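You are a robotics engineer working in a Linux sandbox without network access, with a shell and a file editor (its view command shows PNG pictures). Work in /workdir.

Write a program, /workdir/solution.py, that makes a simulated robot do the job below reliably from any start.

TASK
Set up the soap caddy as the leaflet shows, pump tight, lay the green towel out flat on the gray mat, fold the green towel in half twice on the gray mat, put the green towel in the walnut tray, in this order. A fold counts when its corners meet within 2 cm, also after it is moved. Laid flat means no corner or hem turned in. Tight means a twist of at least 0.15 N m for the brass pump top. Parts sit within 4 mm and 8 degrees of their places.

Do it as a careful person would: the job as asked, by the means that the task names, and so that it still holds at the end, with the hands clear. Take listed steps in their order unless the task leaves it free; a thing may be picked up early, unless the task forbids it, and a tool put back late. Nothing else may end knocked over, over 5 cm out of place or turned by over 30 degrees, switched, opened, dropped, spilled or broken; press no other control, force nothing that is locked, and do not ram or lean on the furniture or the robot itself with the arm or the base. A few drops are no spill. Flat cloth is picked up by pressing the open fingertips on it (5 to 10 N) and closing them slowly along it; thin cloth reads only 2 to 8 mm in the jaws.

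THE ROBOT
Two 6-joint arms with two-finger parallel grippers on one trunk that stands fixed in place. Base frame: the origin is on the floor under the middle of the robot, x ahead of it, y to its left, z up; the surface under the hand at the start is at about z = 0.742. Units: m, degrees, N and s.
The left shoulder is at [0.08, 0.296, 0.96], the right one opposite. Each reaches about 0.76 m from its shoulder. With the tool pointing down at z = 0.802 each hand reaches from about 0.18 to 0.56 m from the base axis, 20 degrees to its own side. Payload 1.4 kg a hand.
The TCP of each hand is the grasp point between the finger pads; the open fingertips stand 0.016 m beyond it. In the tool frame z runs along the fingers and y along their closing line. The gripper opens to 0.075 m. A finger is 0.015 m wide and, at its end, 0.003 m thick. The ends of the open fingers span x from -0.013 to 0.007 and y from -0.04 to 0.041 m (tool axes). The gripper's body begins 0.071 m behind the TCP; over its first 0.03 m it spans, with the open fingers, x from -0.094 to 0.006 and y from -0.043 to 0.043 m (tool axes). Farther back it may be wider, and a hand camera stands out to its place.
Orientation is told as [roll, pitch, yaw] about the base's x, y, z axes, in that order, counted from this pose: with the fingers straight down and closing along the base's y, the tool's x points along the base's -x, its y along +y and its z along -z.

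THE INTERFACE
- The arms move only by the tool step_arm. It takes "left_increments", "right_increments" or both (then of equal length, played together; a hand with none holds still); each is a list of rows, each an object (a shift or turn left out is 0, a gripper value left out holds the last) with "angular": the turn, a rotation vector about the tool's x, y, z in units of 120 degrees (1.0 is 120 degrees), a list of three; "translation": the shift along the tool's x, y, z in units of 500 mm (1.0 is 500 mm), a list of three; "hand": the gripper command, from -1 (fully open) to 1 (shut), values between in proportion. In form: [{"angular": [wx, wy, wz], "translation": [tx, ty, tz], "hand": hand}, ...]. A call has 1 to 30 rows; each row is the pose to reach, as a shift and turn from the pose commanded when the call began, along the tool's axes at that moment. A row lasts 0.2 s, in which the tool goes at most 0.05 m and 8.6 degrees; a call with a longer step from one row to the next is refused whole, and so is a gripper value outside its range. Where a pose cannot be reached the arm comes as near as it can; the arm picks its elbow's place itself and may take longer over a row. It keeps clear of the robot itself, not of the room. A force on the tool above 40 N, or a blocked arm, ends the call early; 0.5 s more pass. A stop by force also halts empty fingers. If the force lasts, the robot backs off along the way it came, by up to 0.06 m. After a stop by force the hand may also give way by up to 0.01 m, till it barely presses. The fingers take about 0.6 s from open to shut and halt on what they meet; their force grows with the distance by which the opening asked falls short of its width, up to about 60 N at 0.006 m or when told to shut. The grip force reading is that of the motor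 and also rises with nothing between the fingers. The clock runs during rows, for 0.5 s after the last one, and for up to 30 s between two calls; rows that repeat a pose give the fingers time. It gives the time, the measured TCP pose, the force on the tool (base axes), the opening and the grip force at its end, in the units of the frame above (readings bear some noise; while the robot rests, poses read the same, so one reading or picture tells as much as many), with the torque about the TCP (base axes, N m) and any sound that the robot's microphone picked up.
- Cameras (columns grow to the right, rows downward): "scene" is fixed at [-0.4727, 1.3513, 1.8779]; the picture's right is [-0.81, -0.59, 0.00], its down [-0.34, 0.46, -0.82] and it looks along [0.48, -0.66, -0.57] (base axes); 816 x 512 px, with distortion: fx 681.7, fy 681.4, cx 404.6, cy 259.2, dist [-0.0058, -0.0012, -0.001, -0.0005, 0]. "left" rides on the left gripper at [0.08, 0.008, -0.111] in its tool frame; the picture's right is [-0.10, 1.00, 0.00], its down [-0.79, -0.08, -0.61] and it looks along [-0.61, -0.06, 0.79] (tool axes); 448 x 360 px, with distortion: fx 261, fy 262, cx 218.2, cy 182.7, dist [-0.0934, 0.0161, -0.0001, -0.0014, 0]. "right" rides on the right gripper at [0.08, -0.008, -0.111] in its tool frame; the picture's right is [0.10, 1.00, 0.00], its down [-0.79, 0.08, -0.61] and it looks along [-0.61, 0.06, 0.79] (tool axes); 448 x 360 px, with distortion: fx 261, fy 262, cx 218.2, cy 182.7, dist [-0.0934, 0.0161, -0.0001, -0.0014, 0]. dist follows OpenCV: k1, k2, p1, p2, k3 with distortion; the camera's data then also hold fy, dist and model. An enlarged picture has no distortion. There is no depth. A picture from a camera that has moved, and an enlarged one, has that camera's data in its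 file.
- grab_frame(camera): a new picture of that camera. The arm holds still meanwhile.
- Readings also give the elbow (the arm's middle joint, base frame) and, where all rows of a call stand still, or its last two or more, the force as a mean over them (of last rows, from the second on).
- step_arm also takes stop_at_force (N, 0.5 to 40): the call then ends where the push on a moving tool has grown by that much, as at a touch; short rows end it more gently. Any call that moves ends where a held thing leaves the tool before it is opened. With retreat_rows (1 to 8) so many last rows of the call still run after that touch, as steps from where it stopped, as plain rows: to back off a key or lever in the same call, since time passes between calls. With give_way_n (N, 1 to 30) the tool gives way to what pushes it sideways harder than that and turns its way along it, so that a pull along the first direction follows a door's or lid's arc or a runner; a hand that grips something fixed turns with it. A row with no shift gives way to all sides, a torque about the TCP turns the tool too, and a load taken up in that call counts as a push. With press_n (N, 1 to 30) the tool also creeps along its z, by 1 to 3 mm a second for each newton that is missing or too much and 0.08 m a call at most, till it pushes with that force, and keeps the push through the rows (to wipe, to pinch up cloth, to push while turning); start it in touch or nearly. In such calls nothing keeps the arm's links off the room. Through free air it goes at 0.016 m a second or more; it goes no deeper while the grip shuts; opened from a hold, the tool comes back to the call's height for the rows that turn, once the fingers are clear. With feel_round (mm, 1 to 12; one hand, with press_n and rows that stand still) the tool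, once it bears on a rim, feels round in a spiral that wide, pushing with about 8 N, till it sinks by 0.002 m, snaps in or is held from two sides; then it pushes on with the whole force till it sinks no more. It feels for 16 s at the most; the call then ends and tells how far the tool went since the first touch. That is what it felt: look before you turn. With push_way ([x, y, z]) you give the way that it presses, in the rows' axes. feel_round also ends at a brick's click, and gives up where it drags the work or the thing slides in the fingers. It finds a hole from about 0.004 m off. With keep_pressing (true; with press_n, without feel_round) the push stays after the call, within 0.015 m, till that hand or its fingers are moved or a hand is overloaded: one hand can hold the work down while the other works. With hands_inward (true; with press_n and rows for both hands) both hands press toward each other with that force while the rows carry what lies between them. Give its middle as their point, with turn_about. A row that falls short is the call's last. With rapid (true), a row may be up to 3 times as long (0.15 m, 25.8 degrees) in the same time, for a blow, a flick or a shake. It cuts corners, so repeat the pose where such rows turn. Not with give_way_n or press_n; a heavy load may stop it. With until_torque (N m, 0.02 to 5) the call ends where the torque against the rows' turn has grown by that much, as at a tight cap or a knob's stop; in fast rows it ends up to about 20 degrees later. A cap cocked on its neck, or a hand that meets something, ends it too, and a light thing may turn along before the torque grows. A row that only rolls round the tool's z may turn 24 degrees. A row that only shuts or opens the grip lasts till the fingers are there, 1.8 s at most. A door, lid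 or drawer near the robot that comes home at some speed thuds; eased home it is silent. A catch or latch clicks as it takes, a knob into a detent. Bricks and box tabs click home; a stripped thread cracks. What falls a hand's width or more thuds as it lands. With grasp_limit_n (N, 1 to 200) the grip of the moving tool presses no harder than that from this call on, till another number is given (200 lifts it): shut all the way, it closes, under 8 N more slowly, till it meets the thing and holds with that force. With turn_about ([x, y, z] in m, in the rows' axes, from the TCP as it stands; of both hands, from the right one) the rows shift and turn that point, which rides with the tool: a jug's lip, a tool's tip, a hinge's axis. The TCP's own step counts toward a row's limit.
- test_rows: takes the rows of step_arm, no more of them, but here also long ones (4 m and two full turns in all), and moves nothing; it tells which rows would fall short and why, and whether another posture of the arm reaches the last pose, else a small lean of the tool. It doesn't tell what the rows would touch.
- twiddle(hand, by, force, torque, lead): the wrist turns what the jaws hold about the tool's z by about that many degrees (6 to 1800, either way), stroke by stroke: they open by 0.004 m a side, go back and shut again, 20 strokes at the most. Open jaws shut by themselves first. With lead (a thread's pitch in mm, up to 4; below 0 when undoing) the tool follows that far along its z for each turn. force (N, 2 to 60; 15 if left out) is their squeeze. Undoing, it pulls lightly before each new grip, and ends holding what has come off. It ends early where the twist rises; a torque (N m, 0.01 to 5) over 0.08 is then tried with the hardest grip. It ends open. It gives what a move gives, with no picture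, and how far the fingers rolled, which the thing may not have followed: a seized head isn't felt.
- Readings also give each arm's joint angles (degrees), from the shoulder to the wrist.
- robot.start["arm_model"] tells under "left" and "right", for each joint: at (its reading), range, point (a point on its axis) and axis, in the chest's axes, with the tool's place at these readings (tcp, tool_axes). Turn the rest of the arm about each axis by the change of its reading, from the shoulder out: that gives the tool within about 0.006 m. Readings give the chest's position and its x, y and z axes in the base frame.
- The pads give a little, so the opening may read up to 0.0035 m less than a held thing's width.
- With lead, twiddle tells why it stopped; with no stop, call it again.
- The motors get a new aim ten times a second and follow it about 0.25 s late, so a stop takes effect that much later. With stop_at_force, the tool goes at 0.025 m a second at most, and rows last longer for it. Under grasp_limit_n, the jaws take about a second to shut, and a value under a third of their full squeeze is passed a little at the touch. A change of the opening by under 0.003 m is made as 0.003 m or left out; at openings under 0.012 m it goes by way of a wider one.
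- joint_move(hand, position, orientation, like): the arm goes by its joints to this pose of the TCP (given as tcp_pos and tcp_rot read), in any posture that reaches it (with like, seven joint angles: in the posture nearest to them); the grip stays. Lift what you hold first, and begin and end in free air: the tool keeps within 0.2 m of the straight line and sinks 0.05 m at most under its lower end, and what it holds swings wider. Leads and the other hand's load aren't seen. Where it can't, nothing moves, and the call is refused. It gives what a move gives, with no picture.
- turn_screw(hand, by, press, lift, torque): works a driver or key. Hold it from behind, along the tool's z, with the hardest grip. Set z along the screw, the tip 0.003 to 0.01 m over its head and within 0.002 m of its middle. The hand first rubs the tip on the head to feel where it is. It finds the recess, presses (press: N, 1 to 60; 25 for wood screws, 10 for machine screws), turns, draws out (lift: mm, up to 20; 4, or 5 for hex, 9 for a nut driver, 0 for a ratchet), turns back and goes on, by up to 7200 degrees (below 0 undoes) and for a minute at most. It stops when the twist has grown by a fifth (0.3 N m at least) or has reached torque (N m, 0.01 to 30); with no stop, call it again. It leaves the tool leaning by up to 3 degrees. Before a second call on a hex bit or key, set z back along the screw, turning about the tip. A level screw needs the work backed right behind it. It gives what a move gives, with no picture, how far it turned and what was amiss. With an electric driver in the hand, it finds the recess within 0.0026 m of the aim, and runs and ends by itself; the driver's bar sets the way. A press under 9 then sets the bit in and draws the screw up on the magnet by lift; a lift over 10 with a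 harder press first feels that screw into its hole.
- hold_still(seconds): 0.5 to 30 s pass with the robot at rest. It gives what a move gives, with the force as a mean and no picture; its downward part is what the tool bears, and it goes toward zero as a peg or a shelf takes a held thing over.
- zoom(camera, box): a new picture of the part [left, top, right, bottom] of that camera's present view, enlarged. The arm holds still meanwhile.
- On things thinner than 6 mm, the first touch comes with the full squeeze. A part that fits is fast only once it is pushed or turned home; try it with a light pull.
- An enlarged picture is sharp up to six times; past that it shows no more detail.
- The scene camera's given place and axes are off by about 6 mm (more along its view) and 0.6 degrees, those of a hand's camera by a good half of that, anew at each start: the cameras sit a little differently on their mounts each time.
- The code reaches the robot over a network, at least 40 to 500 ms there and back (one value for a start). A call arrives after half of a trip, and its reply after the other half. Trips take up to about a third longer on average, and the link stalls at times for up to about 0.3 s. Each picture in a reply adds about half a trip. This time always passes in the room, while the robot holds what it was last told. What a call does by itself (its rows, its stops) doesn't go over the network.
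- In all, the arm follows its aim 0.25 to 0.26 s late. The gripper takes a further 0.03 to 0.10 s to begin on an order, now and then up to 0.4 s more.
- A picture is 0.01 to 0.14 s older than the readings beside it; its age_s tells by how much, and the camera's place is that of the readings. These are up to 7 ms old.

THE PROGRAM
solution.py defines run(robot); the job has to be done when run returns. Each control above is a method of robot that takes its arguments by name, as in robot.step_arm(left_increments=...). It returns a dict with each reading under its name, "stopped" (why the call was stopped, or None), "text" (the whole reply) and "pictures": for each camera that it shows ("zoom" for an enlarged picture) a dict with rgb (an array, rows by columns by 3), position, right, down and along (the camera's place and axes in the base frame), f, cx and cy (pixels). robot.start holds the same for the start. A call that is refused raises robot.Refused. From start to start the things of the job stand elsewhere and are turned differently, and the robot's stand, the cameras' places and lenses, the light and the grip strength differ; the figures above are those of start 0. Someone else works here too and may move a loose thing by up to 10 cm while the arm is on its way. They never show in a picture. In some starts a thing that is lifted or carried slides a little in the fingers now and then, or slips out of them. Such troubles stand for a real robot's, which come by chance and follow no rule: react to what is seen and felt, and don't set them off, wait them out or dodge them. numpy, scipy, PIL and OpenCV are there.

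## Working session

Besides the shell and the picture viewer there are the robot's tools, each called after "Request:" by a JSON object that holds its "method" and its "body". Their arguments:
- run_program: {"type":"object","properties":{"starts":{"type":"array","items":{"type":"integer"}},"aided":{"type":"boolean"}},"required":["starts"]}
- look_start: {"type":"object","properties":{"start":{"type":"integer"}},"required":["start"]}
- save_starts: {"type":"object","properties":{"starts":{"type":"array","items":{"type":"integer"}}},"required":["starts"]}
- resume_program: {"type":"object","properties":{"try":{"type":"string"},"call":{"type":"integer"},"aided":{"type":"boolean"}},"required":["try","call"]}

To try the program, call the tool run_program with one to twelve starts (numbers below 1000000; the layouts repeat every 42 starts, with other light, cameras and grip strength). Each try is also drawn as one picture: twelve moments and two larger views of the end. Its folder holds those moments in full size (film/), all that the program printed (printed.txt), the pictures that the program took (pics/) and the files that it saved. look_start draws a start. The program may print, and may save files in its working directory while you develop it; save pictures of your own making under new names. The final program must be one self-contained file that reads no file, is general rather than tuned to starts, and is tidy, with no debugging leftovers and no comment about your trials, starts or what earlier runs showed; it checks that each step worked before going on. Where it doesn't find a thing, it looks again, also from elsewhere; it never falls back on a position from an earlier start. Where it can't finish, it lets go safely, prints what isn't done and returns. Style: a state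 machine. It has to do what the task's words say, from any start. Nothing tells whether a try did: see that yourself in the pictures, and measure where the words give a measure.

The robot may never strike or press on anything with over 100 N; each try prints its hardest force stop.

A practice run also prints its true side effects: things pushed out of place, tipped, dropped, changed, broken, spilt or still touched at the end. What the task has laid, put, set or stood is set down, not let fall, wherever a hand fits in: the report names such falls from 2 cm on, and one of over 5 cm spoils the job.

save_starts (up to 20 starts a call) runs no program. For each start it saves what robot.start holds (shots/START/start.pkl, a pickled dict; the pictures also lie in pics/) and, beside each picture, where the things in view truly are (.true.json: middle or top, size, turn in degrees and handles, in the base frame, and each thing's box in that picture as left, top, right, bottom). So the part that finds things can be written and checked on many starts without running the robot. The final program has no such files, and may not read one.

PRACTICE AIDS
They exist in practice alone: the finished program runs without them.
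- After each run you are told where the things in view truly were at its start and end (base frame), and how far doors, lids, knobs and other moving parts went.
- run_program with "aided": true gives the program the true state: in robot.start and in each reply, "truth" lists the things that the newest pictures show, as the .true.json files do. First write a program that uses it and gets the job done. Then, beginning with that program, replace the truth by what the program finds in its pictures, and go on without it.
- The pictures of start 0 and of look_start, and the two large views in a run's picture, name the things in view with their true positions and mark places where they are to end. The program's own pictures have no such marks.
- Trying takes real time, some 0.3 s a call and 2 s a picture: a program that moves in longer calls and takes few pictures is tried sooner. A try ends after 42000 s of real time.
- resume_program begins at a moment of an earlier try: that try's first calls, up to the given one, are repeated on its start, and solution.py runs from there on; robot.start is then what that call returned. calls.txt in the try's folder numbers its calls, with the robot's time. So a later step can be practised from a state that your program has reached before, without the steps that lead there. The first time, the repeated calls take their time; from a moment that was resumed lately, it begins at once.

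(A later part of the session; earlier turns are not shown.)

```bash
cd /workdir/dev; cat src/30_vision.py
```

```text
# ---------------------------------------------------------------- pictures

WHOLE_VIEW = [0, 0, 448, 360]
OPPONENT = np.array([[3.0, -3.0, 0.0], [0.0, 2.0, -2.0], [1 / 3, 1 / 3, 1 / 3]], np.float32)
HUE = np.array([[1.0, -1.0, 0.0], [0.0, 1.0, -1.0], [1 / 3, 1 / 3, 1 / 3]], np.float32)


def blur(image, sigma):
    return cv2.GaussianBlur(image, (0, 0), sigma)


def sample(image, pixels):
    """The image's values at these pixels (... x 2), interpolated; zero outside of it."""
    flat = np.clip(pixels.reshape(-1, 2), -1e4, 1e4).astype(np.float32)
    padded = np.zeros((len(flat) // 1024 + 1, 1024, 2), np.float32)
    padded.reshape(-1, 2)[:len(flat)] = flat
    values = cv2.remap(image, padded, None, cv2.INTER_LINEAR)
    return values.reshape((-1,) + image.shape[2:])[:len(flat)].reshape(pixels.shape[:-1] + image.shape[2:])


def disc(radius):
    return cv2.getStructuringElement(cv2.MORPH_ELLIPSE, (2 * radius + 1, 2 * radius + 1))


class View:
    """One picture of a hand's camera, with the best knowledge of where it was taken from."""
    SLACK = np.array([0.003, 0.002, 0.002, 0.003, 0.003, 0.003])

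    def __init__(self, picture, arm, usual_wood=None):
        rig = arm.rig
        self.rig, self.opening = rig, arm.width
        self.rgb = blur(np.asarray(picture['rgb'], np.float32), 0.7)
        self.focal, self.middle = picture['f'], np.array([picture['cx'], picture['cy']]) - 0.5
        self.joints = backward(rig.side, stated_camera(picture) @ inverse(rig.stated_mount))
        self.basis = rig.basis(self.joints, arm.play)
        self.slack = arm.slack
        self.update()
        self.free = self.beside_gripper()
        self.hue = np.log(blur(self.rgb, 0.8) + 4) @ HUE.T
        self.wood = self.table_colour(usual_wood)
        self.cache = {}

    def update(self):
        frames = link_frames(self.rig.side, self.joints + self.basis @ self.rig.values[:13] + self.slack)
        self.pivots, self.axes = joint_axes(frames)
        self.tool, self.stretch = self.rig.tool(frames), self.rig.stretch(frames)
        self.camera = self.tool @ self.rig.mount()
        self.eye = self.camera[:3, 3]

    def coarse(self):
        """The same view in a third of its size."""
        small = copy.copy(self)
        small.rgb, small.hue, small.free = (blur(image, 1.0)[::3, ::3] for image in (self.rgb, self.hue, self.free))
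        small.focal, small.middle, small.cache = self.focal / 3, self.middle / 3, {}
        return small

    def local(self, points):
        return (points - self.eye) @ self.camera[:3, :3]

    def project(self, points):
        local = self.local(points)
        return self.middle + self.focal * local[..., :2] / np.maximum(local[..., 2:], 1e-4)

    def rays(self, pixels):
        flat = (np.asarray(pixels, float) - self.middle) / self.focal
        return unit(flat @ self.camera[:3, :2].T + self.camera[:3, 2])

    def on_level(self, pixels, height):
        rays = self.rays(pixels)
        return self.eye + rays * ((height - self.eye[2]) / np.minimum(rays[..., 2:], -1e-6))

    def beside_gripper(self):
        """1 where the picture shows the room, 0 at its border and where it shows the hand itself."""
        free = np.zeros(self.rgb.shape[:2], np.uint8)
        free[1:-1, 1:-1] = 1
        palm = block((0.1, 0.1 + self.opening / 3, 0.03), 0.001, -0.094) - [0.044, 0, 0]
        fingers = finger_points(self.opening).reshape(2, -1, 3)
        hulls = [palm] + [f[f[:, 0] > -0.05] for f in fingers] + [f[f[:, 2] < -0.027] for f in fingers]
        for points in hulls:
            pixels = np.round(self.project(apply(self.tool, points))).astype(np.int32)
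            cv2.fillConvexPoly(free, cv2.convexHull(pixels), 0)
        margin = 0.011 if self.rig.values.any() else 0.04
        return cv2.erode(free, disc(int(self.focal * margin) + 1)).astype(np.float32)

    def blank(self, balls):
        """Leaves out the part of the picture that these balls cover."""
        for centre, radius, depth in zip(balls.centres, balls.radii, self.local(balls.centres)[:, 2]):
            if depth > 0.5 * norm(centre - self.eye):
                size = self.focal * (radius + 0.008) * norm(centre - self.eye) / depth ** 2
                cv2.circle(self.free, np.round(self.project(centre)).astype(int).tolist(), int(size), 0, -1)

    def table_colour(self, usual):
        """Colour of the table's wood in this picture; the usual one where little of it shows."""
        rows, columns = np.mgrid[0:self.rgb.shape[0]:4, 0:self.rgb.shape[1]:4]
        spots = self.on_level(np.stack([columns, rows], -1), TABLE)
        hue = self.hue[rows, columns]
        wood = (self.free[rows, columns] > 0) & (spots[..., 0] > 0.3) & (spots[..., 0] < 0.85)
        wood &= (np.abs(spots[..., 1]) < 0.7) & (hue[..., 1] > 0.21) & (hue[..., 1] < 0.48)
        wood &= (hue[..., 0] > 0.05) & (hue[..., 0] < 0.26) & (hue[..., 2] > 4.35)
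        if wood.sum() > 400:
            return np.median(hue[wood], 0)
        return np.array([0.16, 0.33, 4.9], np.float32) if usual is None else usual

    def likeness(self, colour):
        """From 0 to 1 for each pixel: whether its colour lies within these bounds."""
        key = np.asarray(colour).tobytes()
        if key not in self.cache:
            hue = self.hue - self.wood
            inside = np.minimum(hue - colour[0], colour[1] - hue) / [0.02, 0.04, 0.15]
            self.cache[key] = np.clip(inside.min(-1) + 0.5, 0, 1).astype(np.float32)
        return self.cache[key]

    def edge_field(self):
        """Strength and direction of the picture's edges, as a vector of the doubled angle."""
        if 'edges' not in self.cache:
            tones = np.log(blur(self.rgb, 1.4) + 15) @ OPPONENT.T
            across, down = cv2.Sobel(tones, cv2.CV_32F, 1, 0), cv2.Sobel(tones, cv2.CV_32F, 0, 1)
            xx, yy, xy = (across ** 2).sum(-1), (down ** 2).sum(-1), (across * down).sum(-1)
            self.cache['edges'] = np.stack([xx - yy, 2 * xy], -1) / (xx + yy + 0.04)[..., None]
        return self.cache['edges']

    def in_sight(self, points, solids):
        seen = np.ones(points.shape[:-1], bool)
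        for solid in solids:
            seen &= ~solid.hides(self.eye, points)
        return seen

    def shows(self, points, solids=()):
        return (sample(self.free, self.project(points)) > 0.99) & self.in_sight(points, solids)

    def share_of(self, thing, solids):
        """How much of the thing's outline this view shows."""
        seen = self.shows(self.outline(thing, thing.pose)[0], solids)
        return seen.sum() / (len(seen) + 1)

    def outline(self, thing, pose, spacing=5):
        """Points on the thing's outline and rims: places, outward directions in the picture, pieces.

        Rim points have the piece number -1.
        """
        places, outwards, numbers, hulls = [np.zeros((0, 3))], [np.zeros((0, 2))], [np.zeros(0, int)], []
        for number, piece in enumerate(thing.pieces):
            world = apply(pose, piece)
            world = world[self.local(world)[:, 2] > 0.01]
            if len(world) < len(piece):
                continue
            pixels = self.project(world)
            ring = cv2.convexHull(pixels.astype(np.float32), returnPoints=False)[:, 0]
            following = np.roll(ring, -1)
            sides = pixels[following] - pixels[ring]
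            normals = unit(sides[:, ::-1] * [1, -1])
            run = np.concatenate([[0], np.cumsum(norm(sides))])
            count = int(np.clip(run[-1] / spacing, 6, 90))
            stations = (np.arange(count) + 0.5) * run[-1] / count
            side = np.searchsorted(run, stations) - 1
            part = (stations - run[side]) / np.diff(run)[side]
            near, far = self.local(world[ring[side]])[:, 2], self.local(world[following[side]])[:, 2]
            part = (part * near / (part * near + (1 - part) * far))[:, None]
            places.append(world[ring[side]] * (1 - part) + world[following[side]] * part)
            outwards.append(normals[side])
            numbers.append(np.full(count, number))
            hulls.append((number, normals, (normals * pixels[ring]).sum(-1)))
        places, outwards, numbers = np.vstack(places), np.vstack(outwards), np.concatenate(numbers)
        keep = np.ones(len(places), bool)
        for number, normals, levels in hulls if len(hulls) > 1 else ():
            keep &= (numbers == number) | ((self.project(places) @ normals.T - levels).max(-1) > 1.5)
        places, outwards, numbers = places[keep], outwards[keep], numbers[keep]
        rim = apply(pose, thing.rims[:, :3])
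        if len(rim) and unit(self.eye - rim[0]) @ pose[:3, 2] > 0.25:
            out = thing.rims[:, 3:] @ pose[:3, :3].T * 1e-4
            normals = unit((self.project(rim + np.cross(out, pose[:3, 2])) - self.project(rim))[:, ::-1] * [1, -1])
            normals *= np.sign(((self.project(rim + out) - self.project(rim)) * normals).sum(-1))[:, None]
            places, outwards = np.vstack([places, rim]), np.vstack([outwards, normals])
            numbers = np.concatenate([numbers, np.full(len(rim), -1)])
        return places, outwards, numbers

    def edge_marks(self, thing, reach, solids):
        """Finds the picture's edges within reach (pixels) of the thing's expected ones.

        Gives the thing's own points, the pixels found, their directions, and how many were sought.
        """
        places, outwards, numbers = self.outline(thing, thing.pose)
        seen = self.shows(places, solids)
        places, outwards, is_rim = places[seen], outwards[seen], numbers[seen] < 0
        pixels = self.project(places)
        steps = np.arange(-reach - 1, reach + 1.01, 0.25)
        track = pixels[:, None] + outwards[:, None] * steps[:, None]
        sideways = outwards[:, None, ::-1] * [1, -1]
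        profile = sum(sample(self.rgb, track + sideways * k) for k in (-1.5, 0, 1.5)) / 3
        change = ((profile[:, 8:] - profile[:, :-8]) / (profile.mean(1, keepdims=True) + 15)) @ OPPONENT.T
        strength = np.where(is_rim[:, None], change[..., 2], norm(change))
        peaks = (strength >= np.roll(strength, 1, 1)) & (strength >= np.roll(strength, -1, 1))
        peaks[:, [0, -1]] = False
        weighed = strength * peaks * np.exp(-0.5 * (steps[4:-4] / reach) ** 2)
        found = pixels + outwards * steps[4:-4][weighed.argmax(1)][:, None]
        good = (weighed.max(1) > 0.045) & (sample(self.free, found) > 0.99)
        return apply(inverse(thing.pose), places[good]), found[good], outwards[good], len(places)

    def match(self, thing, pose, offsets, solids):
        """Sum of the evidence along the outline for each offset of the pose, and the points counted."""
        places, outwards, numbers = self.outline(thing, pose, 6)
        seen = self.in_sight(places, solids)
        outwards, numbers = outwards[seen], numbers[seen]
        pixels = self.project(places[seen] + offsets[:, None])
        free = sample(self.free, pixels) > 0.9
        doubled = np.stack([outwards[:, 0] ** 2 - outwards[:, 1] ** 2, 2 * outwards.prod(-1)], -1)
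        edge = (sample(self.edge_field(), pixels) * doubled).sum(-1)
        like = self.likeness(thing.colour)
        step = sample(like, pixels - 2.5 * outwards) - sample(like, pixels + 2.5 * outwards)
        plain = (numbers < 0) | (numbers == 5)
        return (np.where(plain, edge, (edge + step) / 2) * free).sum(-1), free.sum(-1)


def stated_camera(picture):
    pose = shift(picture['position'])
    pose[:3, :3] = Rotation.from_matrix(np.stack([picture[k] for k in ('right', 'down', 'along')], -1)).as_matrix()
    return pose


def others(things, *but):
    """The solids of all things that are known, but for the given ones."""
    return [solid for thing in things if thing not in but for solid in thing.solids()]


def evidence(views, thing, pose, solids, offsets=np.zeros((1, 3))):
    """How well the pictures bear out the thing at each offset of the pose: about 0 to 1."""
    sums, counts = zip(*(view.match(thing, pose, offsets, solids) for view in views))
    return sum(sums) / (sum(counts) + 15)


def best_pose(views, thing, poses, solids, span, step, plane=np.eye(3)[:2]):
    """The best of these poses, each tried at offsets up to span in a plane, and its evidence."""
    ticks = np.arange(-round(span / step), round(span / step) + 1) * step
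    offsets = np.stack(grid(ticks, ticks), -1) @ plane
    scores = np.array([evidence(views, thing, pose, solids, offsets) for pose in poses])
    which, where = np.unravel_index(scores.argmax(), scores.shape)
    return shift(offsets[where]) @ poses[which], scores.max()


def ranked(tries):
    return sorted(tries, key=lambda pair: -pair[1])


class Chart:
    """A grid on a level plane, onto which pictures are laid."""

    def __init__(self, low, high, height, cell):
        self.low, self.height, self.cell = np.array(low, float), height, cell
        x, y = np.meshgrid(np.arange(low[0], high[0], cell), np.arange(low[1], high[1], cell))
        self.points = np.stack([x, y, np.full(x.shape, height)], -1)

    def place(self, cells):
        cells = np.asarray(cells, float)
        return np.concatenate([self.low + cells * self.cell, np.full(cells.shape[:-1] + (1,), self.height)], -1)

    def cells(self, places):
        return (places[..., :2] - self.low) / self.cell

    def votes(self, views, colour, solids=()):
        """For each cell, how many pictures show the colour there, and how many show the cell at all."""
        total, count = np.zeros((2,) + self.points.shape[:2], np.float32)
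        for view in views:
            seen = view.shows(self.points, solids)
            total += sample(view.likeness(colour), view.project(self.points)) * seen
            count += seen
        return total, count

    def patches(self, views, colour, width, number, solids=()):
        """The likeliest middles of a patch of this colour and width."""
        total, count = self.votes(views, colour, solids)
        share = total / (count + 0.5)
        score = blur(share, 0.3 * width / self.cell) - 0.7 * blur(share, 0.8 * width / self.cell)
        found = []
        for _ in range(number):
            _, top, _, cell = cv2.minMaxLoc(score)
            if top > 0.03:
                found.append(self.place(cell))
            cv2.circle(score, cell, int(0.8 * width / self.cell), -1.0, -1)
        return found


# ---------------------------------------------------------------- fitting

def firmness(spread, axes=np.eye(3)):
    """Inverse covariance of a pose from its spread along and about these axes."""
    frame = np.kron(np.eye(2), axes)
    return frame @ np.diag(1 / np.square(spread)) @ frame.T


UNSURE = firmness([0.1, 0.1, 0.0001, 0.001, 0.001, 0.5])
ON_TABLE = firmness([0.02, 0.02, 0.0001, 0.001, 0.001, 0.3])
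STEADY = firmness([0.002, 0.002, 0.0001, 0.001, 0.001, 0.03])
ROLLING = firmness([0.01, 0.01, 0.0005, 0.05, 0.05, 0.1])
ANY_WAY = firmness([0.01, 0.01, 0.01, 0.2, 0.2, 0.1])
FINGER_APEX = np.array([0.0055, 0.0018, 0.0155])


def usual_freedom(thing):
    """How firmly a thing at rest keeps its pose in a fit."""
    if thing.name == 'candle' and abs(thing.pose[2, 2]) > 0.9:
        return firmness([0.02, 0.02, 0.0001, 0.001, 0.001, 0.001])
    return ROLLING if thing.name == 'pump' else ON_TABLE


def fingertip_marks(views):
    """Where one hand's open fingertips show in whole views, as (tool point, pixel) pairs."""
    first = views[0]
    steady = np.percentile([view.rgb.mean(-1) for view in views], 75, axis=0).astype(np.float32)
    marks = []
    for way in (-1, 1):
        tip = (FINGER_APEX + [0, first.opening / 2, 0]) * [1, way, 1]
        window = first.project(apply(first.tool, tip)) + np.stack(np.meshgrid(*[np.arange(-16, 16, 0.125)] * 2), -1)
        patch = sample(steady, window)
        dark = patch < (np.median(patch[:40]) + np.percentile(patch[-40:], 12)) / 2
        _, labels, stats, _ = cv2.connectedComponentsWithStats(dark.astype(np.uint8))
        if len(stats) > 1:
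            finger = labels == 1 + stats[1:, cv2.CC_STAT_AREA].argmax()
            row = finger.any(1).argmax()
            if row > 8:
                marks.append((tip, window[row, int(np.nonzero(finger[row:row + 16])[1].mean())]))
    return marks


class Fit:
    """Least squares that brings the things' edges onto those in the pictures.

    It varies the poses of the loose things (a dict of their firmness), each picture's own small
    joint errors unless the cameras count as known, and the calibration of the given rigs.
    """

    def __init__(self, views, loose, fixed, scenery, rigs=(), known_cameras=False):
        self.views, self.loose, self.scenery = views, loose, scenery
        self.things = list(loose) + list(fixed)
        self.rigs, self.slack_views = list(rigs), [] if known_cameras else views
        self.first_pose = {thing: thing.pose for thing in loose}
        self.columns, self.size = {}, 0
        for owner in [*self.rigs, *self.slack_views, *loose]:
            count = len(Rig.SPREAD) if owner in self.rigs else 6
            self.columns[owner] = np.arange(self.size, self.size + count)
            self.size += count
        self.tips = []
        for rig in self.rigs:
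            whole = [view for view in views if view.rig is rig and view.focal < 300]
            self.tips += [(whole[0], *mark) for mark in fingertip_marks(whole)]

    def run(self, reaches=(5, 3, 2)):
        for reach in reaches:
            marks = [(view, thing, *view.edge_marks(thing, reach, others(self.scenery, thing))[:3])
                     for view in self.views for thing in self.things]
            self.solve([mark for mark in marks if len(mark[2]) > 5], max(0.6, reach / 4))

    def solve(self, marks, tolerance, rounds=3):
        for _ in range(rounds):
            self.matrix, self.slope = np.zeros((self.size, self.size)), np.zeros(self.size)
            self.add_priors()
            for view, thing, points, pixels, outwards in marks:
                self.add_marks(view, thing, apply(thing.pose, points), pixels, outwards, tolerance)
            for view, tip, pixel in self.tips:
                self.add_marks(view, None, apply(view.tool, [tip, tip]), np.array([pixel, pixel]), np.eye(2), 20)
            self.take_step(-np.linalg.solve(self.matrix, self.slope))

    def add(self, columns, matrix, slope):
        self.matrix[np.ix_(columns, columns)] += matrix
        self.slope[columns] += slope

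    def add_priors(self):
        for rig in self.rigs:
            self.add(self.columns[rig], rig.firmness(), rig.firmness() @ rig.values)
        for view in self.slack_views:
            self.add(self.columns[view], np.diag(View.SLACK ** -2), view.slack / View.SLACK ** 2)
        for thing, firm in self.loose.items():
            self.add(self.columns[thing], firm, firm @ np.concatenate(between(self.first_pose[thing], thing.pose)))

    def add_marks(self, view, thing, places, pixels, outwards, tolerance):
        """Adds edge marks of a thing or, without one, marks of the hand's own fingers."""
        local = view.local(places)
        miss = ((view.project(places) - pixels) * outwards).sum(-1)
        pull = np.hstack([outwards, -(outwards * local[:, :2]).sum(-1, keepdims=True) / local[:, 2:]])
        pull *= view.focal / local[:, 2:]
        world_pull = pull @ view.camera[:3, :3].T
        by_joint = -np.einsum('njk,nk->nj', np.cross(view.axes, places[:, None] - view.pivots), world_pull)
        by_joint *= thing is not None
        by_length = -world_pull @ view.stretch * (thing is not None)
        by_rig = np.hstack([by_joint @ view.basis, -pull, -np.cross(local, pull), by_length])
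        blocks = {view: by_joint, view.rig: by_rig}
        if thing in self.loose:
            blocks[thing] = np.hstack([world_pull, np.cross(places - thing.pose[:3, 3], world_pull)])
        owners = [owner for owner in blocks if owner in self.columns]
        if owners:
            jacobian = np.hstack([blocks[owner] for owner in owners])
            weight = (1 if thing else 6) / (1 + (miss / tolerance) ** 2)
            self.add(np.concatenate([self.columns[owner] for owner in owners]),
                     jacobian.T * weight @ jacobian, jacobian.T * weight @ miss)

    def take_step(self, step):
        for rig in self.rigs:
            rig.values = rig.values + step[self.columns[rig]]
        for view in self.slack_views:
            view.slack = view.slack + step[self.columns[view]]
            view.update()
        for thing in self.loose:
            thing.pose = nudged(thing.pose, *step[self.columns[thing]].reshape(2, 3))


def scan(views, thing, middles, yaws, solids):
    """The best pose of a large thing that stands within 0.08 of any of the middles, and its evidence."""
    rough = [view.coarse() for view in views]
    poses = raised(turn('z', yaws), TABLE)
    tries = [best_pose(rough, thing, shift(middle * [1, 1, 0]) @ poses, solids, 0.08, 0.01) for middle in middles]
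    finer = turn('z', np.arange(-2, 3) * 2 * DEG)
    tries = [best_pose(views, thing, pose @ finer, solids, 0.009, 0.003) for pose, _ in ranked(tries)[:3]]
    return ranked(tries + [(None, 0.0)])[0]


def calibrate(rig, views, anchors, loose):
    """First calibration of an arm, from the things that show in its still unsure pictures.

    The anchors are sought in each picture by itself; those among them that are loose may move too.
    """
    marks = []
    for view, thing in itertools.product(views, anchors):
        yaws = bearing(thing.pose[:3, 0]) + np.arange(-12, 13, 6) * DEG
        pose, score = scan([view], thing, [thing.centre()], yaws, ROBOT_BODY)
        if score > 0.35:
            places, outwards, _ = view.outline(thing, pose, 20)
            seen = view.shows(places)
            marks.append((view, thing, apply(inverse(pose), places[seen]), view.project(places[seen]), outwards[seen]))
    if len(marks) < 4:
        raise Setback(f'the {rig.side} camera found too little to calibrate on')
    fit = Fit(views, {thing: UNSURE for thing in loose}, [t for t in anchors if t not in loose], anchors, [rig])
    for tolerance in (20, 5, 2):
        fit.solve(marks, tolerance)
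    for view in views:
        view.free = view.beside_gripper()
    fit.run((6, 4, 2))


def attitudes(thing, tumbled):
    """The ways in which a thing may rest, each with the turns about the upright that tell it apart."""
    flat, quarter = np.eye(4), np.pi / 2
    if thing.name == 'pump':
        return [(turn('y', 101 * DEG) @ turn('z', roll * DEG), np.arange(0, 360, 12)) for roll in (79, 281)]
    half_turn = np.arange(0, 180, 9)
    usual = {'bottle': half_turn[:10], 'stand': half_turn[:10], 'candle': [0],
             'caddy': np.arange(0, 360, 6)}.get(thing.name, half_turn)
    fallen = {'bottle': [turn('y', quarter)], 'candle': [turn('y', quarter)],
              'soap': [turn('y', quarter)], 'dish': [turn('y', quarter), turn('y', np.pi)]}
    return [(flat, usual)] + [(attitude, half_turn) for attitude in fallen.get(thing.name, []) if tumbled]


def seek(views, thing, scenery, area, floor=TABLE, tumbled=False):
    """Looks for a thing that rests on a floor between two corners; gives its pose and the evidence."""
    solids = others(scenery, thing)
    size = np.ptp(thing.points, axis=0)
    heights = {'pump': [0.015], 'bottle': [0.07] + [0.04] * tumbled}.get(thing.name, [0.9 * size[2]])
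    width = 0.03 if thing.name == 'pump' else size[:2].mean()
    spots = [spot for height in heights
             for spot in Chart(*area, floor + height, 0.004).patches(views, thing.colour, width, 3, solids)]
    best, model = (None, 0.0), copy.copy(thing)
    for spot in spots:
        near = sorted((v for v in views if v.shows(spot[None], solids)[0]), key=lambda v: norm(v.eye - spot) / v.focal)
        for attitude, yaws in attitudes(thing, tumbled) if near else ():
            rest = thing.resting(attitude, floor)
            if thing.name == 'pump':
                rest = shift(-apply(rest, UP * 0.015) * [1, 1, 0]) @ rest
            poses = shift(spot * [1, 1, 0]) @ turn('z', np.array(yaws) * DEG) @ rest
            model.pose, score = best_pose(near[:4], thing, poses, solids, max(0.015, width / 6), 0.003)
            if score > max(0.15, 0.7 * best[1]):
                fit = Fit(near, {model: ON_TABLE}, (), [t for t in scenery if t is not thing], known_cameras=True)
                fit.run((8, 4, 2) if width > 0.1 else (4, 2))
                best = ranked([best, (model.pose, evidence(near, thing, model.pose, solids)[0])])[0]
        if best[1] > 0.6:
            break
    return best
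```

```bash
cd /workdir/dev; cat src/40_motion.py
```

```text
# ---------------------------------------------------------------- moving

FRICTION = np.array([0.24, 0.6, 0.56, 0.28, 0.34, 0.27]) * DEG
JOINT_COST = np.array([1.3, 1.3, 1.1, 0.9, 0.9, 0.8])
TABLE_SLAB = Solid(shift([0.5, 0, TABLE - 0.5]), (2, 3, 1))
OVER_THE_TABLE = Solid(shift([0.7, 0, 0.345]), (1, 2, 1))
LINE_OF_SIGHT = unit(np.array([0.0, -0.36, 1.0]))


class Arm:
    """One arm: its latest readings, what it holds, and its calibrated kinematics.

    Joint angles are in the motors' terms, poses are true ones. The wind is how far the command
    leads each joint to overcome its friction; the slack is what the last picture showed to be off.
    """

    def __init__(self, side, start):
        self.side, self.way = side, 1 if side == 'left' else -1
        self.play, self.wind, self.slack = np.zeros((3, 6))
        self.opening = OPEN
        self.held, self.grasp = None, None
        self.note(start)
        self.rig = Rig(side, inverse(forward(side, self.joints)) @ stated_camera(start['pictures'][side]))

    def note(self, reply):
        roll, pitch, yaw = np.array(reply[f'{self.side}_tcp_rot']) * DEG
        pose = shift(reply[f'{self.side}_tcp_pos']) @ turn('z', yaw) @ turn('y', pitch) @ turn('x', roll)
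        self.joints = backward(self.side, pose @ turn('y', np.pi))
        self.width = reply[f'{self.side}_grip_width']
        self.carry_along()

    def carry_along(self):
        if self.held:
            self.held.pose = self.pose() @ self.grasp

    def frames(self, joints):
        return link_frames(self.side, joints + self.rig.error(joints, self.play) + self.slack)

    def pose(self, joints=None):
        return self.rig.tool(self.frames(self.joints if joints is None else joints))

    def solve(self, poses):
        stretch = self.rig.stretch(link_frames(self.side, backward(self.side, poses))) @ self.rig.values[19:]
        joints = backward(self.side, shift(-stretch) @ poses)
        return joints - self.rig.error(joints, self.play) - self.slack

    def outward(self, place):
        """The direction from the arm's base to a place."""
        return bearing(place - ARM_BASE[self.side])

    def balls(self, joints):
        """The arm and the hand's body as balls: centres and radii. The camera is the last."""
        frames = self.frames(joints)
        sets = [(frames[link], np.array(balls)) for link, balls in ARM_BALLS.items()]
        sets.append((self.rig.tool(frames), HAND_BALLS))
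        return (np.concatenate([apply(frame, balls[:, :3]) for frame, balls in sets], -2),
                np.concatenate([balls[:, 3] for _, balls in sets]))

    def obstacle(self, joints=None):
        joints = self.joints if joints is None else joints
        centres, radii = self.balls(joints)
        fingers = apply(self.pose(joints), finger_points(self.width)[::4])
        return Balls(np.vstack([centres, fingers]), np.concatenate([radii, np.full(len(fingers), 0.008)]))

    def room(self, joints, obstacles, points):
        """Clearance of the arm and of these points of the tool frame, for each set of joint angles."""
        centres, radii = self.balls(joints)
        links = len(radii) - len(HAND_BALLS)
        to_itself = (norm(centres[..., :links, :] - centres[..., -1:, :]) - radii[:links] - radii[-1]).min(-1)
        moving = len(ARM_BALLS[1])
        body = np.minimum(to_itself, gap(centres[..., moving:, :], radii[moving:], obstacles)) - 0.004
        return np.minimum(body, gap(apply(self.pose(joints), points), 0.0, obstacles))

    def tool_points(self):
        """The fingers and what they hold, as points of the tool frame."""
        load = [solid.skin() for solid in self.held.solids(self.grasp)] if self.held else []
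        return np.vstack([finger_points(self.width)] + load)

    def commands(self, path):
        """The joint angles to command along a path, from the present ones on, and the winds there."""
        path = np.vstack([self.joints, path])
        winds = [self.wind]
        for step in np.diff(path, axis=0):
            winds.append(np.clip(winds[-1] + 5 * step, -FRICTION, FRICTION))
        return path + winds, np.array(winds)


def hand_yaw(arm):
    return bearing(arm.pose()[:3, 1]) - np.pi / 2


def joint_line(first, second):
    count = int(np.abs(second - first).max() / (1.5 * DEG)) + 1
    return np.linspace(first, second, count + 1)[1:]


def resample(values, stations, wanted):
    return np.stack([np.interp(wanted, stations, column) for column in np.transpose(values)], -1)


def as_row(step, opening):
    return {'translation': (step[:3, 3] / 0.5).tolist(),
            'angular': (Rotation.from_matrix(step[:3, :3]).as_rotvec() / (120 * DEG)).tolist(),
            'hand': float(np.clip(1 - 2 * opening / OPEN, -1, 1))}


class Body:
    """The robot with what it knows of the room: moves that keep clear of things, and pictures."""

    def __init__(self, robot):
        self.robot = robot
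        self.left, self.right = Arm('left', robot.start), Arm('right', robot.start)
        self.things = make_things()
        self.unseen = {'table': OVER_THE_TABLE, 'ahead': Solid(shift([1.02, 0, 0.88]), (1, 2, 0.3)),
                       'right': Solid(shift([0.5, -0.93, 1]), (2, 1, 2))}
        self.random = np.random.default_rng(0)
        self.wood, self.reply = {}, robot.start

    def other(self, arm):
        return self.left if arm is self.right else self.right

    def solids(self, *but):
        return others(self.things.values(), *but)

    def furniture(self):
        return [TABLE_SLAB, *ROBOT_BODY, *self.unseen.values()]

    def obstacles(self, arm, *but):
        return self.furniture() + self.solids(arm.held, *but) + [self.other(arm).obstacle()]

    def send(self, **arguments):
        """Calls step_arm and takes in its readings; tells whether the rows ran to their end."""
        self.reply = self.robot.step_arm(**arguments)
        self.left.note(self.reply)
        self.right.note(self.reply)
        if self.left.held and 'left the tool' in (self.reply['stopped'] or ''):
            self.lose(self.left)
        return not self.reply['stopped'] and 'out of reach' not in self.reply['text']

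    def drive(self, paths, pace=0.04, twist=8 * DEG, wait=0, **options):
        """Plays paths of joint angles (equally long, by arm); tells whether they ran to their end."""
        plans = {arm: arm.commands(path) for arm, path in paths.items()}
        effort = 1e-6
        for arm, (commands, _) in plans.items():
            poses = forward(arm.side, commands)
            steps = inverse(poses[:-1]) @ poses[1:]
            effort = np.maximum(effort, np.maximum(norm(steps[:, :3, 3]) / pace,
                                                   Rotation.from_matrix(steps[:, :3, :3]).magnitude() / twist))
        stations = np.concatenate([[0], np.cumsum(effort)])
        moments = np.append(np.linspace(0, stations[-1], int(np.ceil(stations[-1])) + 1), [stations[-1]] * wait)
        for first in range(0, len(moments) - 1, 30):
            chunk, rows = moments[first:first + 31], {}
            for arm, (commands, winds) in plans.items():
                poses = forward(arm.side, resample(commands, stations, chunk))
                rows[f'{arm.side}_increments'] = [as_row(step, arm.opening) for step in inverse(poses[0]) @ poses[1:]]
                arm.wind = resample(winds, stations, chunk[-1])
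                for step in np.diff(resample(commands - winds, stations, chunk), axis=0):
                    arm.play = np.clip(arm.play + step / 0.003, -1, 1)
            if not self.send(**rows, **options):
                return False
        return True

    @staticmethod
    def lose(arm):
        thing, arm.held.pose, arm.held = arm.held, None, None
        raise Setback(f'the {thing.name} slipped out of the jaws')

    def follow(self, courses, **options):
        """Moves tools through poses (equally many, by arm)."""
        paths = {arm: arm.solve(np.array(poses)) for arm, poses in courses.items()}
        for arm, path in paths.items():
            if leeway(path, JOINT_RESERVE).min() < min(0, leeway(arm.joints, JOINT_RESERVE)):
                raise Setback(f"a move lies beyond the {arm.side} arm's reach")
        return self.drive(paths, **options)

    def glide(self, arm, *poses, **options):
        """Moves the tool in straight lines through the poses."""
        corners = [arm.pose(), *poses]
        return self.follow({arm: np.vstack([line(a, b, 0.004, 2 * DEG) for a, b in zip(corners, poses)])}, **options)

    def rise(self, arm, height=0.055):
        """Lifts the tool straight up, as far of that height as it reaches."""
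        path = arm.solve(raised(arm.pose(), np.arange(0.005, height + 0.001, 0.005)))
        reachable = np.append(leeway(path, JOINT_RESERVE) >= 0, False).argmin()
        if reachable:
            self.drive({arm: path[:reachable]}, pace=0.015)

    def settle(self, arm, pose, within=0.0006, tries=3):
        """Works off what the soft joints leave of the way to a pose in free air."""
        for _ in range(tries):
            offset, vector = between(arm.pose(), pose)
            if norm(offset * [1, 1, 0.6]) < within and norm(vector) < 15 * within:
                break
            self.glide(arm, pose)

    def set_jaws(self, arms, opening, force=200, wait=1, **options):
        for arm in arms:
            arm.opening = opening
        return self.drive({arm: [arm.joints] for arm in arms}, wait=wait, grasp_limit_n=force, **options)

    def waypoints(self, arm, ends):
        """Joint angles that a detour may pass: above the straight way, beside it, and anywhere near."""
        first, last = arm.pose(ends)
        midway, normal = line(first, last, 0.08, 1.0), self.random.normal
        above = [raised(pose, np.array([0.025, 0.05, 0.09, 0.14, 0.18])) for pose in [first, *midway]]
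        beside = shift(normal(size=(50, 3)) * [0.08, 0.08, 0.008]) @ self.random.choice(midway, 50)
        scattered = ends.mean(0) + normal(size=(120, 6)) * [0.4, 0.4, 0.4, 0.5, 0.3, 0.7]
        return np.vstack([arm.solve(np.vstack(above + [beside] * bool(arm.held))), scattered])

    def route(self, arm, goal, margin):
        """A clear path of joint angles to the goal, or None. What is held stays low, and upright if it is."""
        obstacles, points = self.obstacles(arm), arm.tool_points()
        ends = np.array([arm.joints, goal])
        end_poses, end_room = arm.pose(ends), arm.room(ends, obstacles, points)
        upright = arm.held and (end_poses @ arm.grasp)[:, 2, 2].min() > 0.95

        def allowed(joints):
            poses = arm.pose(joints)
            needed = (end_room + 0.2 * cdist(poses[:, :3, 3], end_poses[:, :3, 3])).min(-1) - 0.002
            good = arm.room(joints, obstacles, points) >= np.minimum(margin, needed)
            if arm.held:
                good &= poses[:, 2, 3] < end_poses[:, 2, 3].max() + 0.2
            return good & ((poses @ arm.grasp)[:, 2, 2] > 0.92) if upright else good

        if end_room[1] < -0.005:
            return None
        if allowed(joint_line(*ends)).all():
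            return joint_line(*ends)
        stops = self.waypoints(arm, ends)
        stops = np.vstack([ends, stops[(leeway(stops) > 3 * DEG) & allowed(stops)][:55]])
        costs = cdist(stops * JOINT_COST, stops * JOINT_COST) + 0.1
        if arm.held:
            costs += 12 * np.maximum(arm.pose(stops)[:, 2, 3] - end_poses[:, 2, 3].max(), 0)
        for share in (0.5, 0.25, 0.75):
            i, j = np.nonzero(np.triu(np.isfinite(costs), 1))
            barred = ~allowed(stops[i] + share * (stops[j] - stops[i]))
            costs[i[barred], j[barred]] = costs[j[barred], i[barred]] = np.inf
        for _ in range(250):
            distances, previous = dijkstra(costs, indices=1, return_predecessors=True)
            if not np.isfinite(distances[0]):
                break
            here, legs = 0, []
            while here != 1:
                legs.append(joint_line(stops[here], stops[previous[here]]))
                if not allowed(legs[-1]).all():
                    costs[here, previous[here]] = costs[previous[here], here] = np.inf
                    break
                here = previous[here]
            else:
                return np.vstack(legs)
        return None

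    def travel(self, arm, pose, margin=0.018, **options):
        """Takes the tool to a pose on a path that keeps clear of everything known."""
        arm.slack = np.zeros(6)
        goal = arm.solve(pose)
        routes = (self.route(arm, goal, share * margin) for share in (1, 0.7, 0.5) if leeway(goal, JOINT_RESERVE) > 0)
        path = next((route for route in routes if route is not None), None)
        if path is None:
            raise Setback(f'no clear way for the {arm.side} arm')
        if not self.drive({arm: path}, **options):
            raise Setback(f'the {arm.side} arm was stopped on its way')

    def posture(self, arm, swing, reach, height, tilt, twist=0):
        """A pose given about the arm's own base, in degrees; swing and twist count away from the other arm."""
        way = arm.way * DEG
        place = ARM_BASE[arm.side] * [1, 1, 0] + reach * heading(swing * way) + height * UP
        return hand_pose(place, (swing + twist) * way, tilt * DEG)

    def park(self, arm):
        self.travel(arm, self.posture(arm, -3, 0.26, 0.99, 10))

    def picture(self, arm, target=None, width=None):
        """A view from the hand's camera: the whole one, or enlarged to that width around a target."""
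        box = WHOLE_VIEW
        if target is not None:
            local = apply(inverse(arm.pose() @ arm.rig.mount()), target)
            size = np.array(WHOLE_VIEW[2:])
            half = size / 2 * np.clip(260 * width / norm(local) / size[1], 0.25, 1)
            middle = np.clip(size / 2 + 255 * local[:2] / local[2], half, size - half)
            box = np.concatenate([middle - half, middle + half]).round().astype(int).tolist()
        picture = self.robot.zoom(camera=arm.side, box=box)['pictures']['zoom']
        view = View(picture, arm, self.wood.get(arm.side))
        view.blank(self.other(arm).obstacle())
        self.wood[arm.side] = view.wood
        return view

    def aim(self, arm, target, distance, unlike=(), slant=0.0, subject=None):
        """Brings the camera to look at a target, from near the given slant and unlike the given views."""
        yaw, tilt, lean, span = grid(np.arange(-180, 180, 15) * DEG, np.arange(-35, 66, 10) * DEG,
                                     np.array([-20, 0, 20]) * DEG, distance * np.array([0.85, 1, 1.2, 1.5]))
        cameras = hand_pose(np.zeros(3), yaw, tilt, lean) @ arm.rig.mount()
        rays = cameras[:, :3, :3] @ LINE_OF_SIGHT
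        eyes = target - rays * span[:, None]
        poses = hand_pose(eyes - cameras[:, :3, 3], yaw, tilt, lean)
        joints = arm.solve(poses)
        cost = 0.4 * norm((joints - arm.joints) * JOINT_COST) + 2.5 * np.abs(np.log(span / distance))
        cost += 1.5 * (np.arccos(-rays[:, 2]) - slant) ** 2
        for view in unlike:
            cost += 2 * np.exp(-(norm(rays - unit(target - view.eye)) / 0.45) ** 2)
        order = np.argsort(cost)
        obstacles, points = self.obstacles(arm), arm.tool_points()[::3]
        screens = [solid for solid in self.solids(subject) + ROBOT_BODY if solid.distance(target) > 0.015]
        for batch in np.array_split(order[leeway(joints[order]) > 4 * DEG], 8):
            for k in batch[arm.room(joints[batch], obstacles, points) > 0.025]:
                if not any(solid.hides(eyes[k], target, 0.008) for solid in screens):
                    return self.travel(arm, poses[k])
        raise Setback(f'no place for the {arm.side} camera to look from')
```

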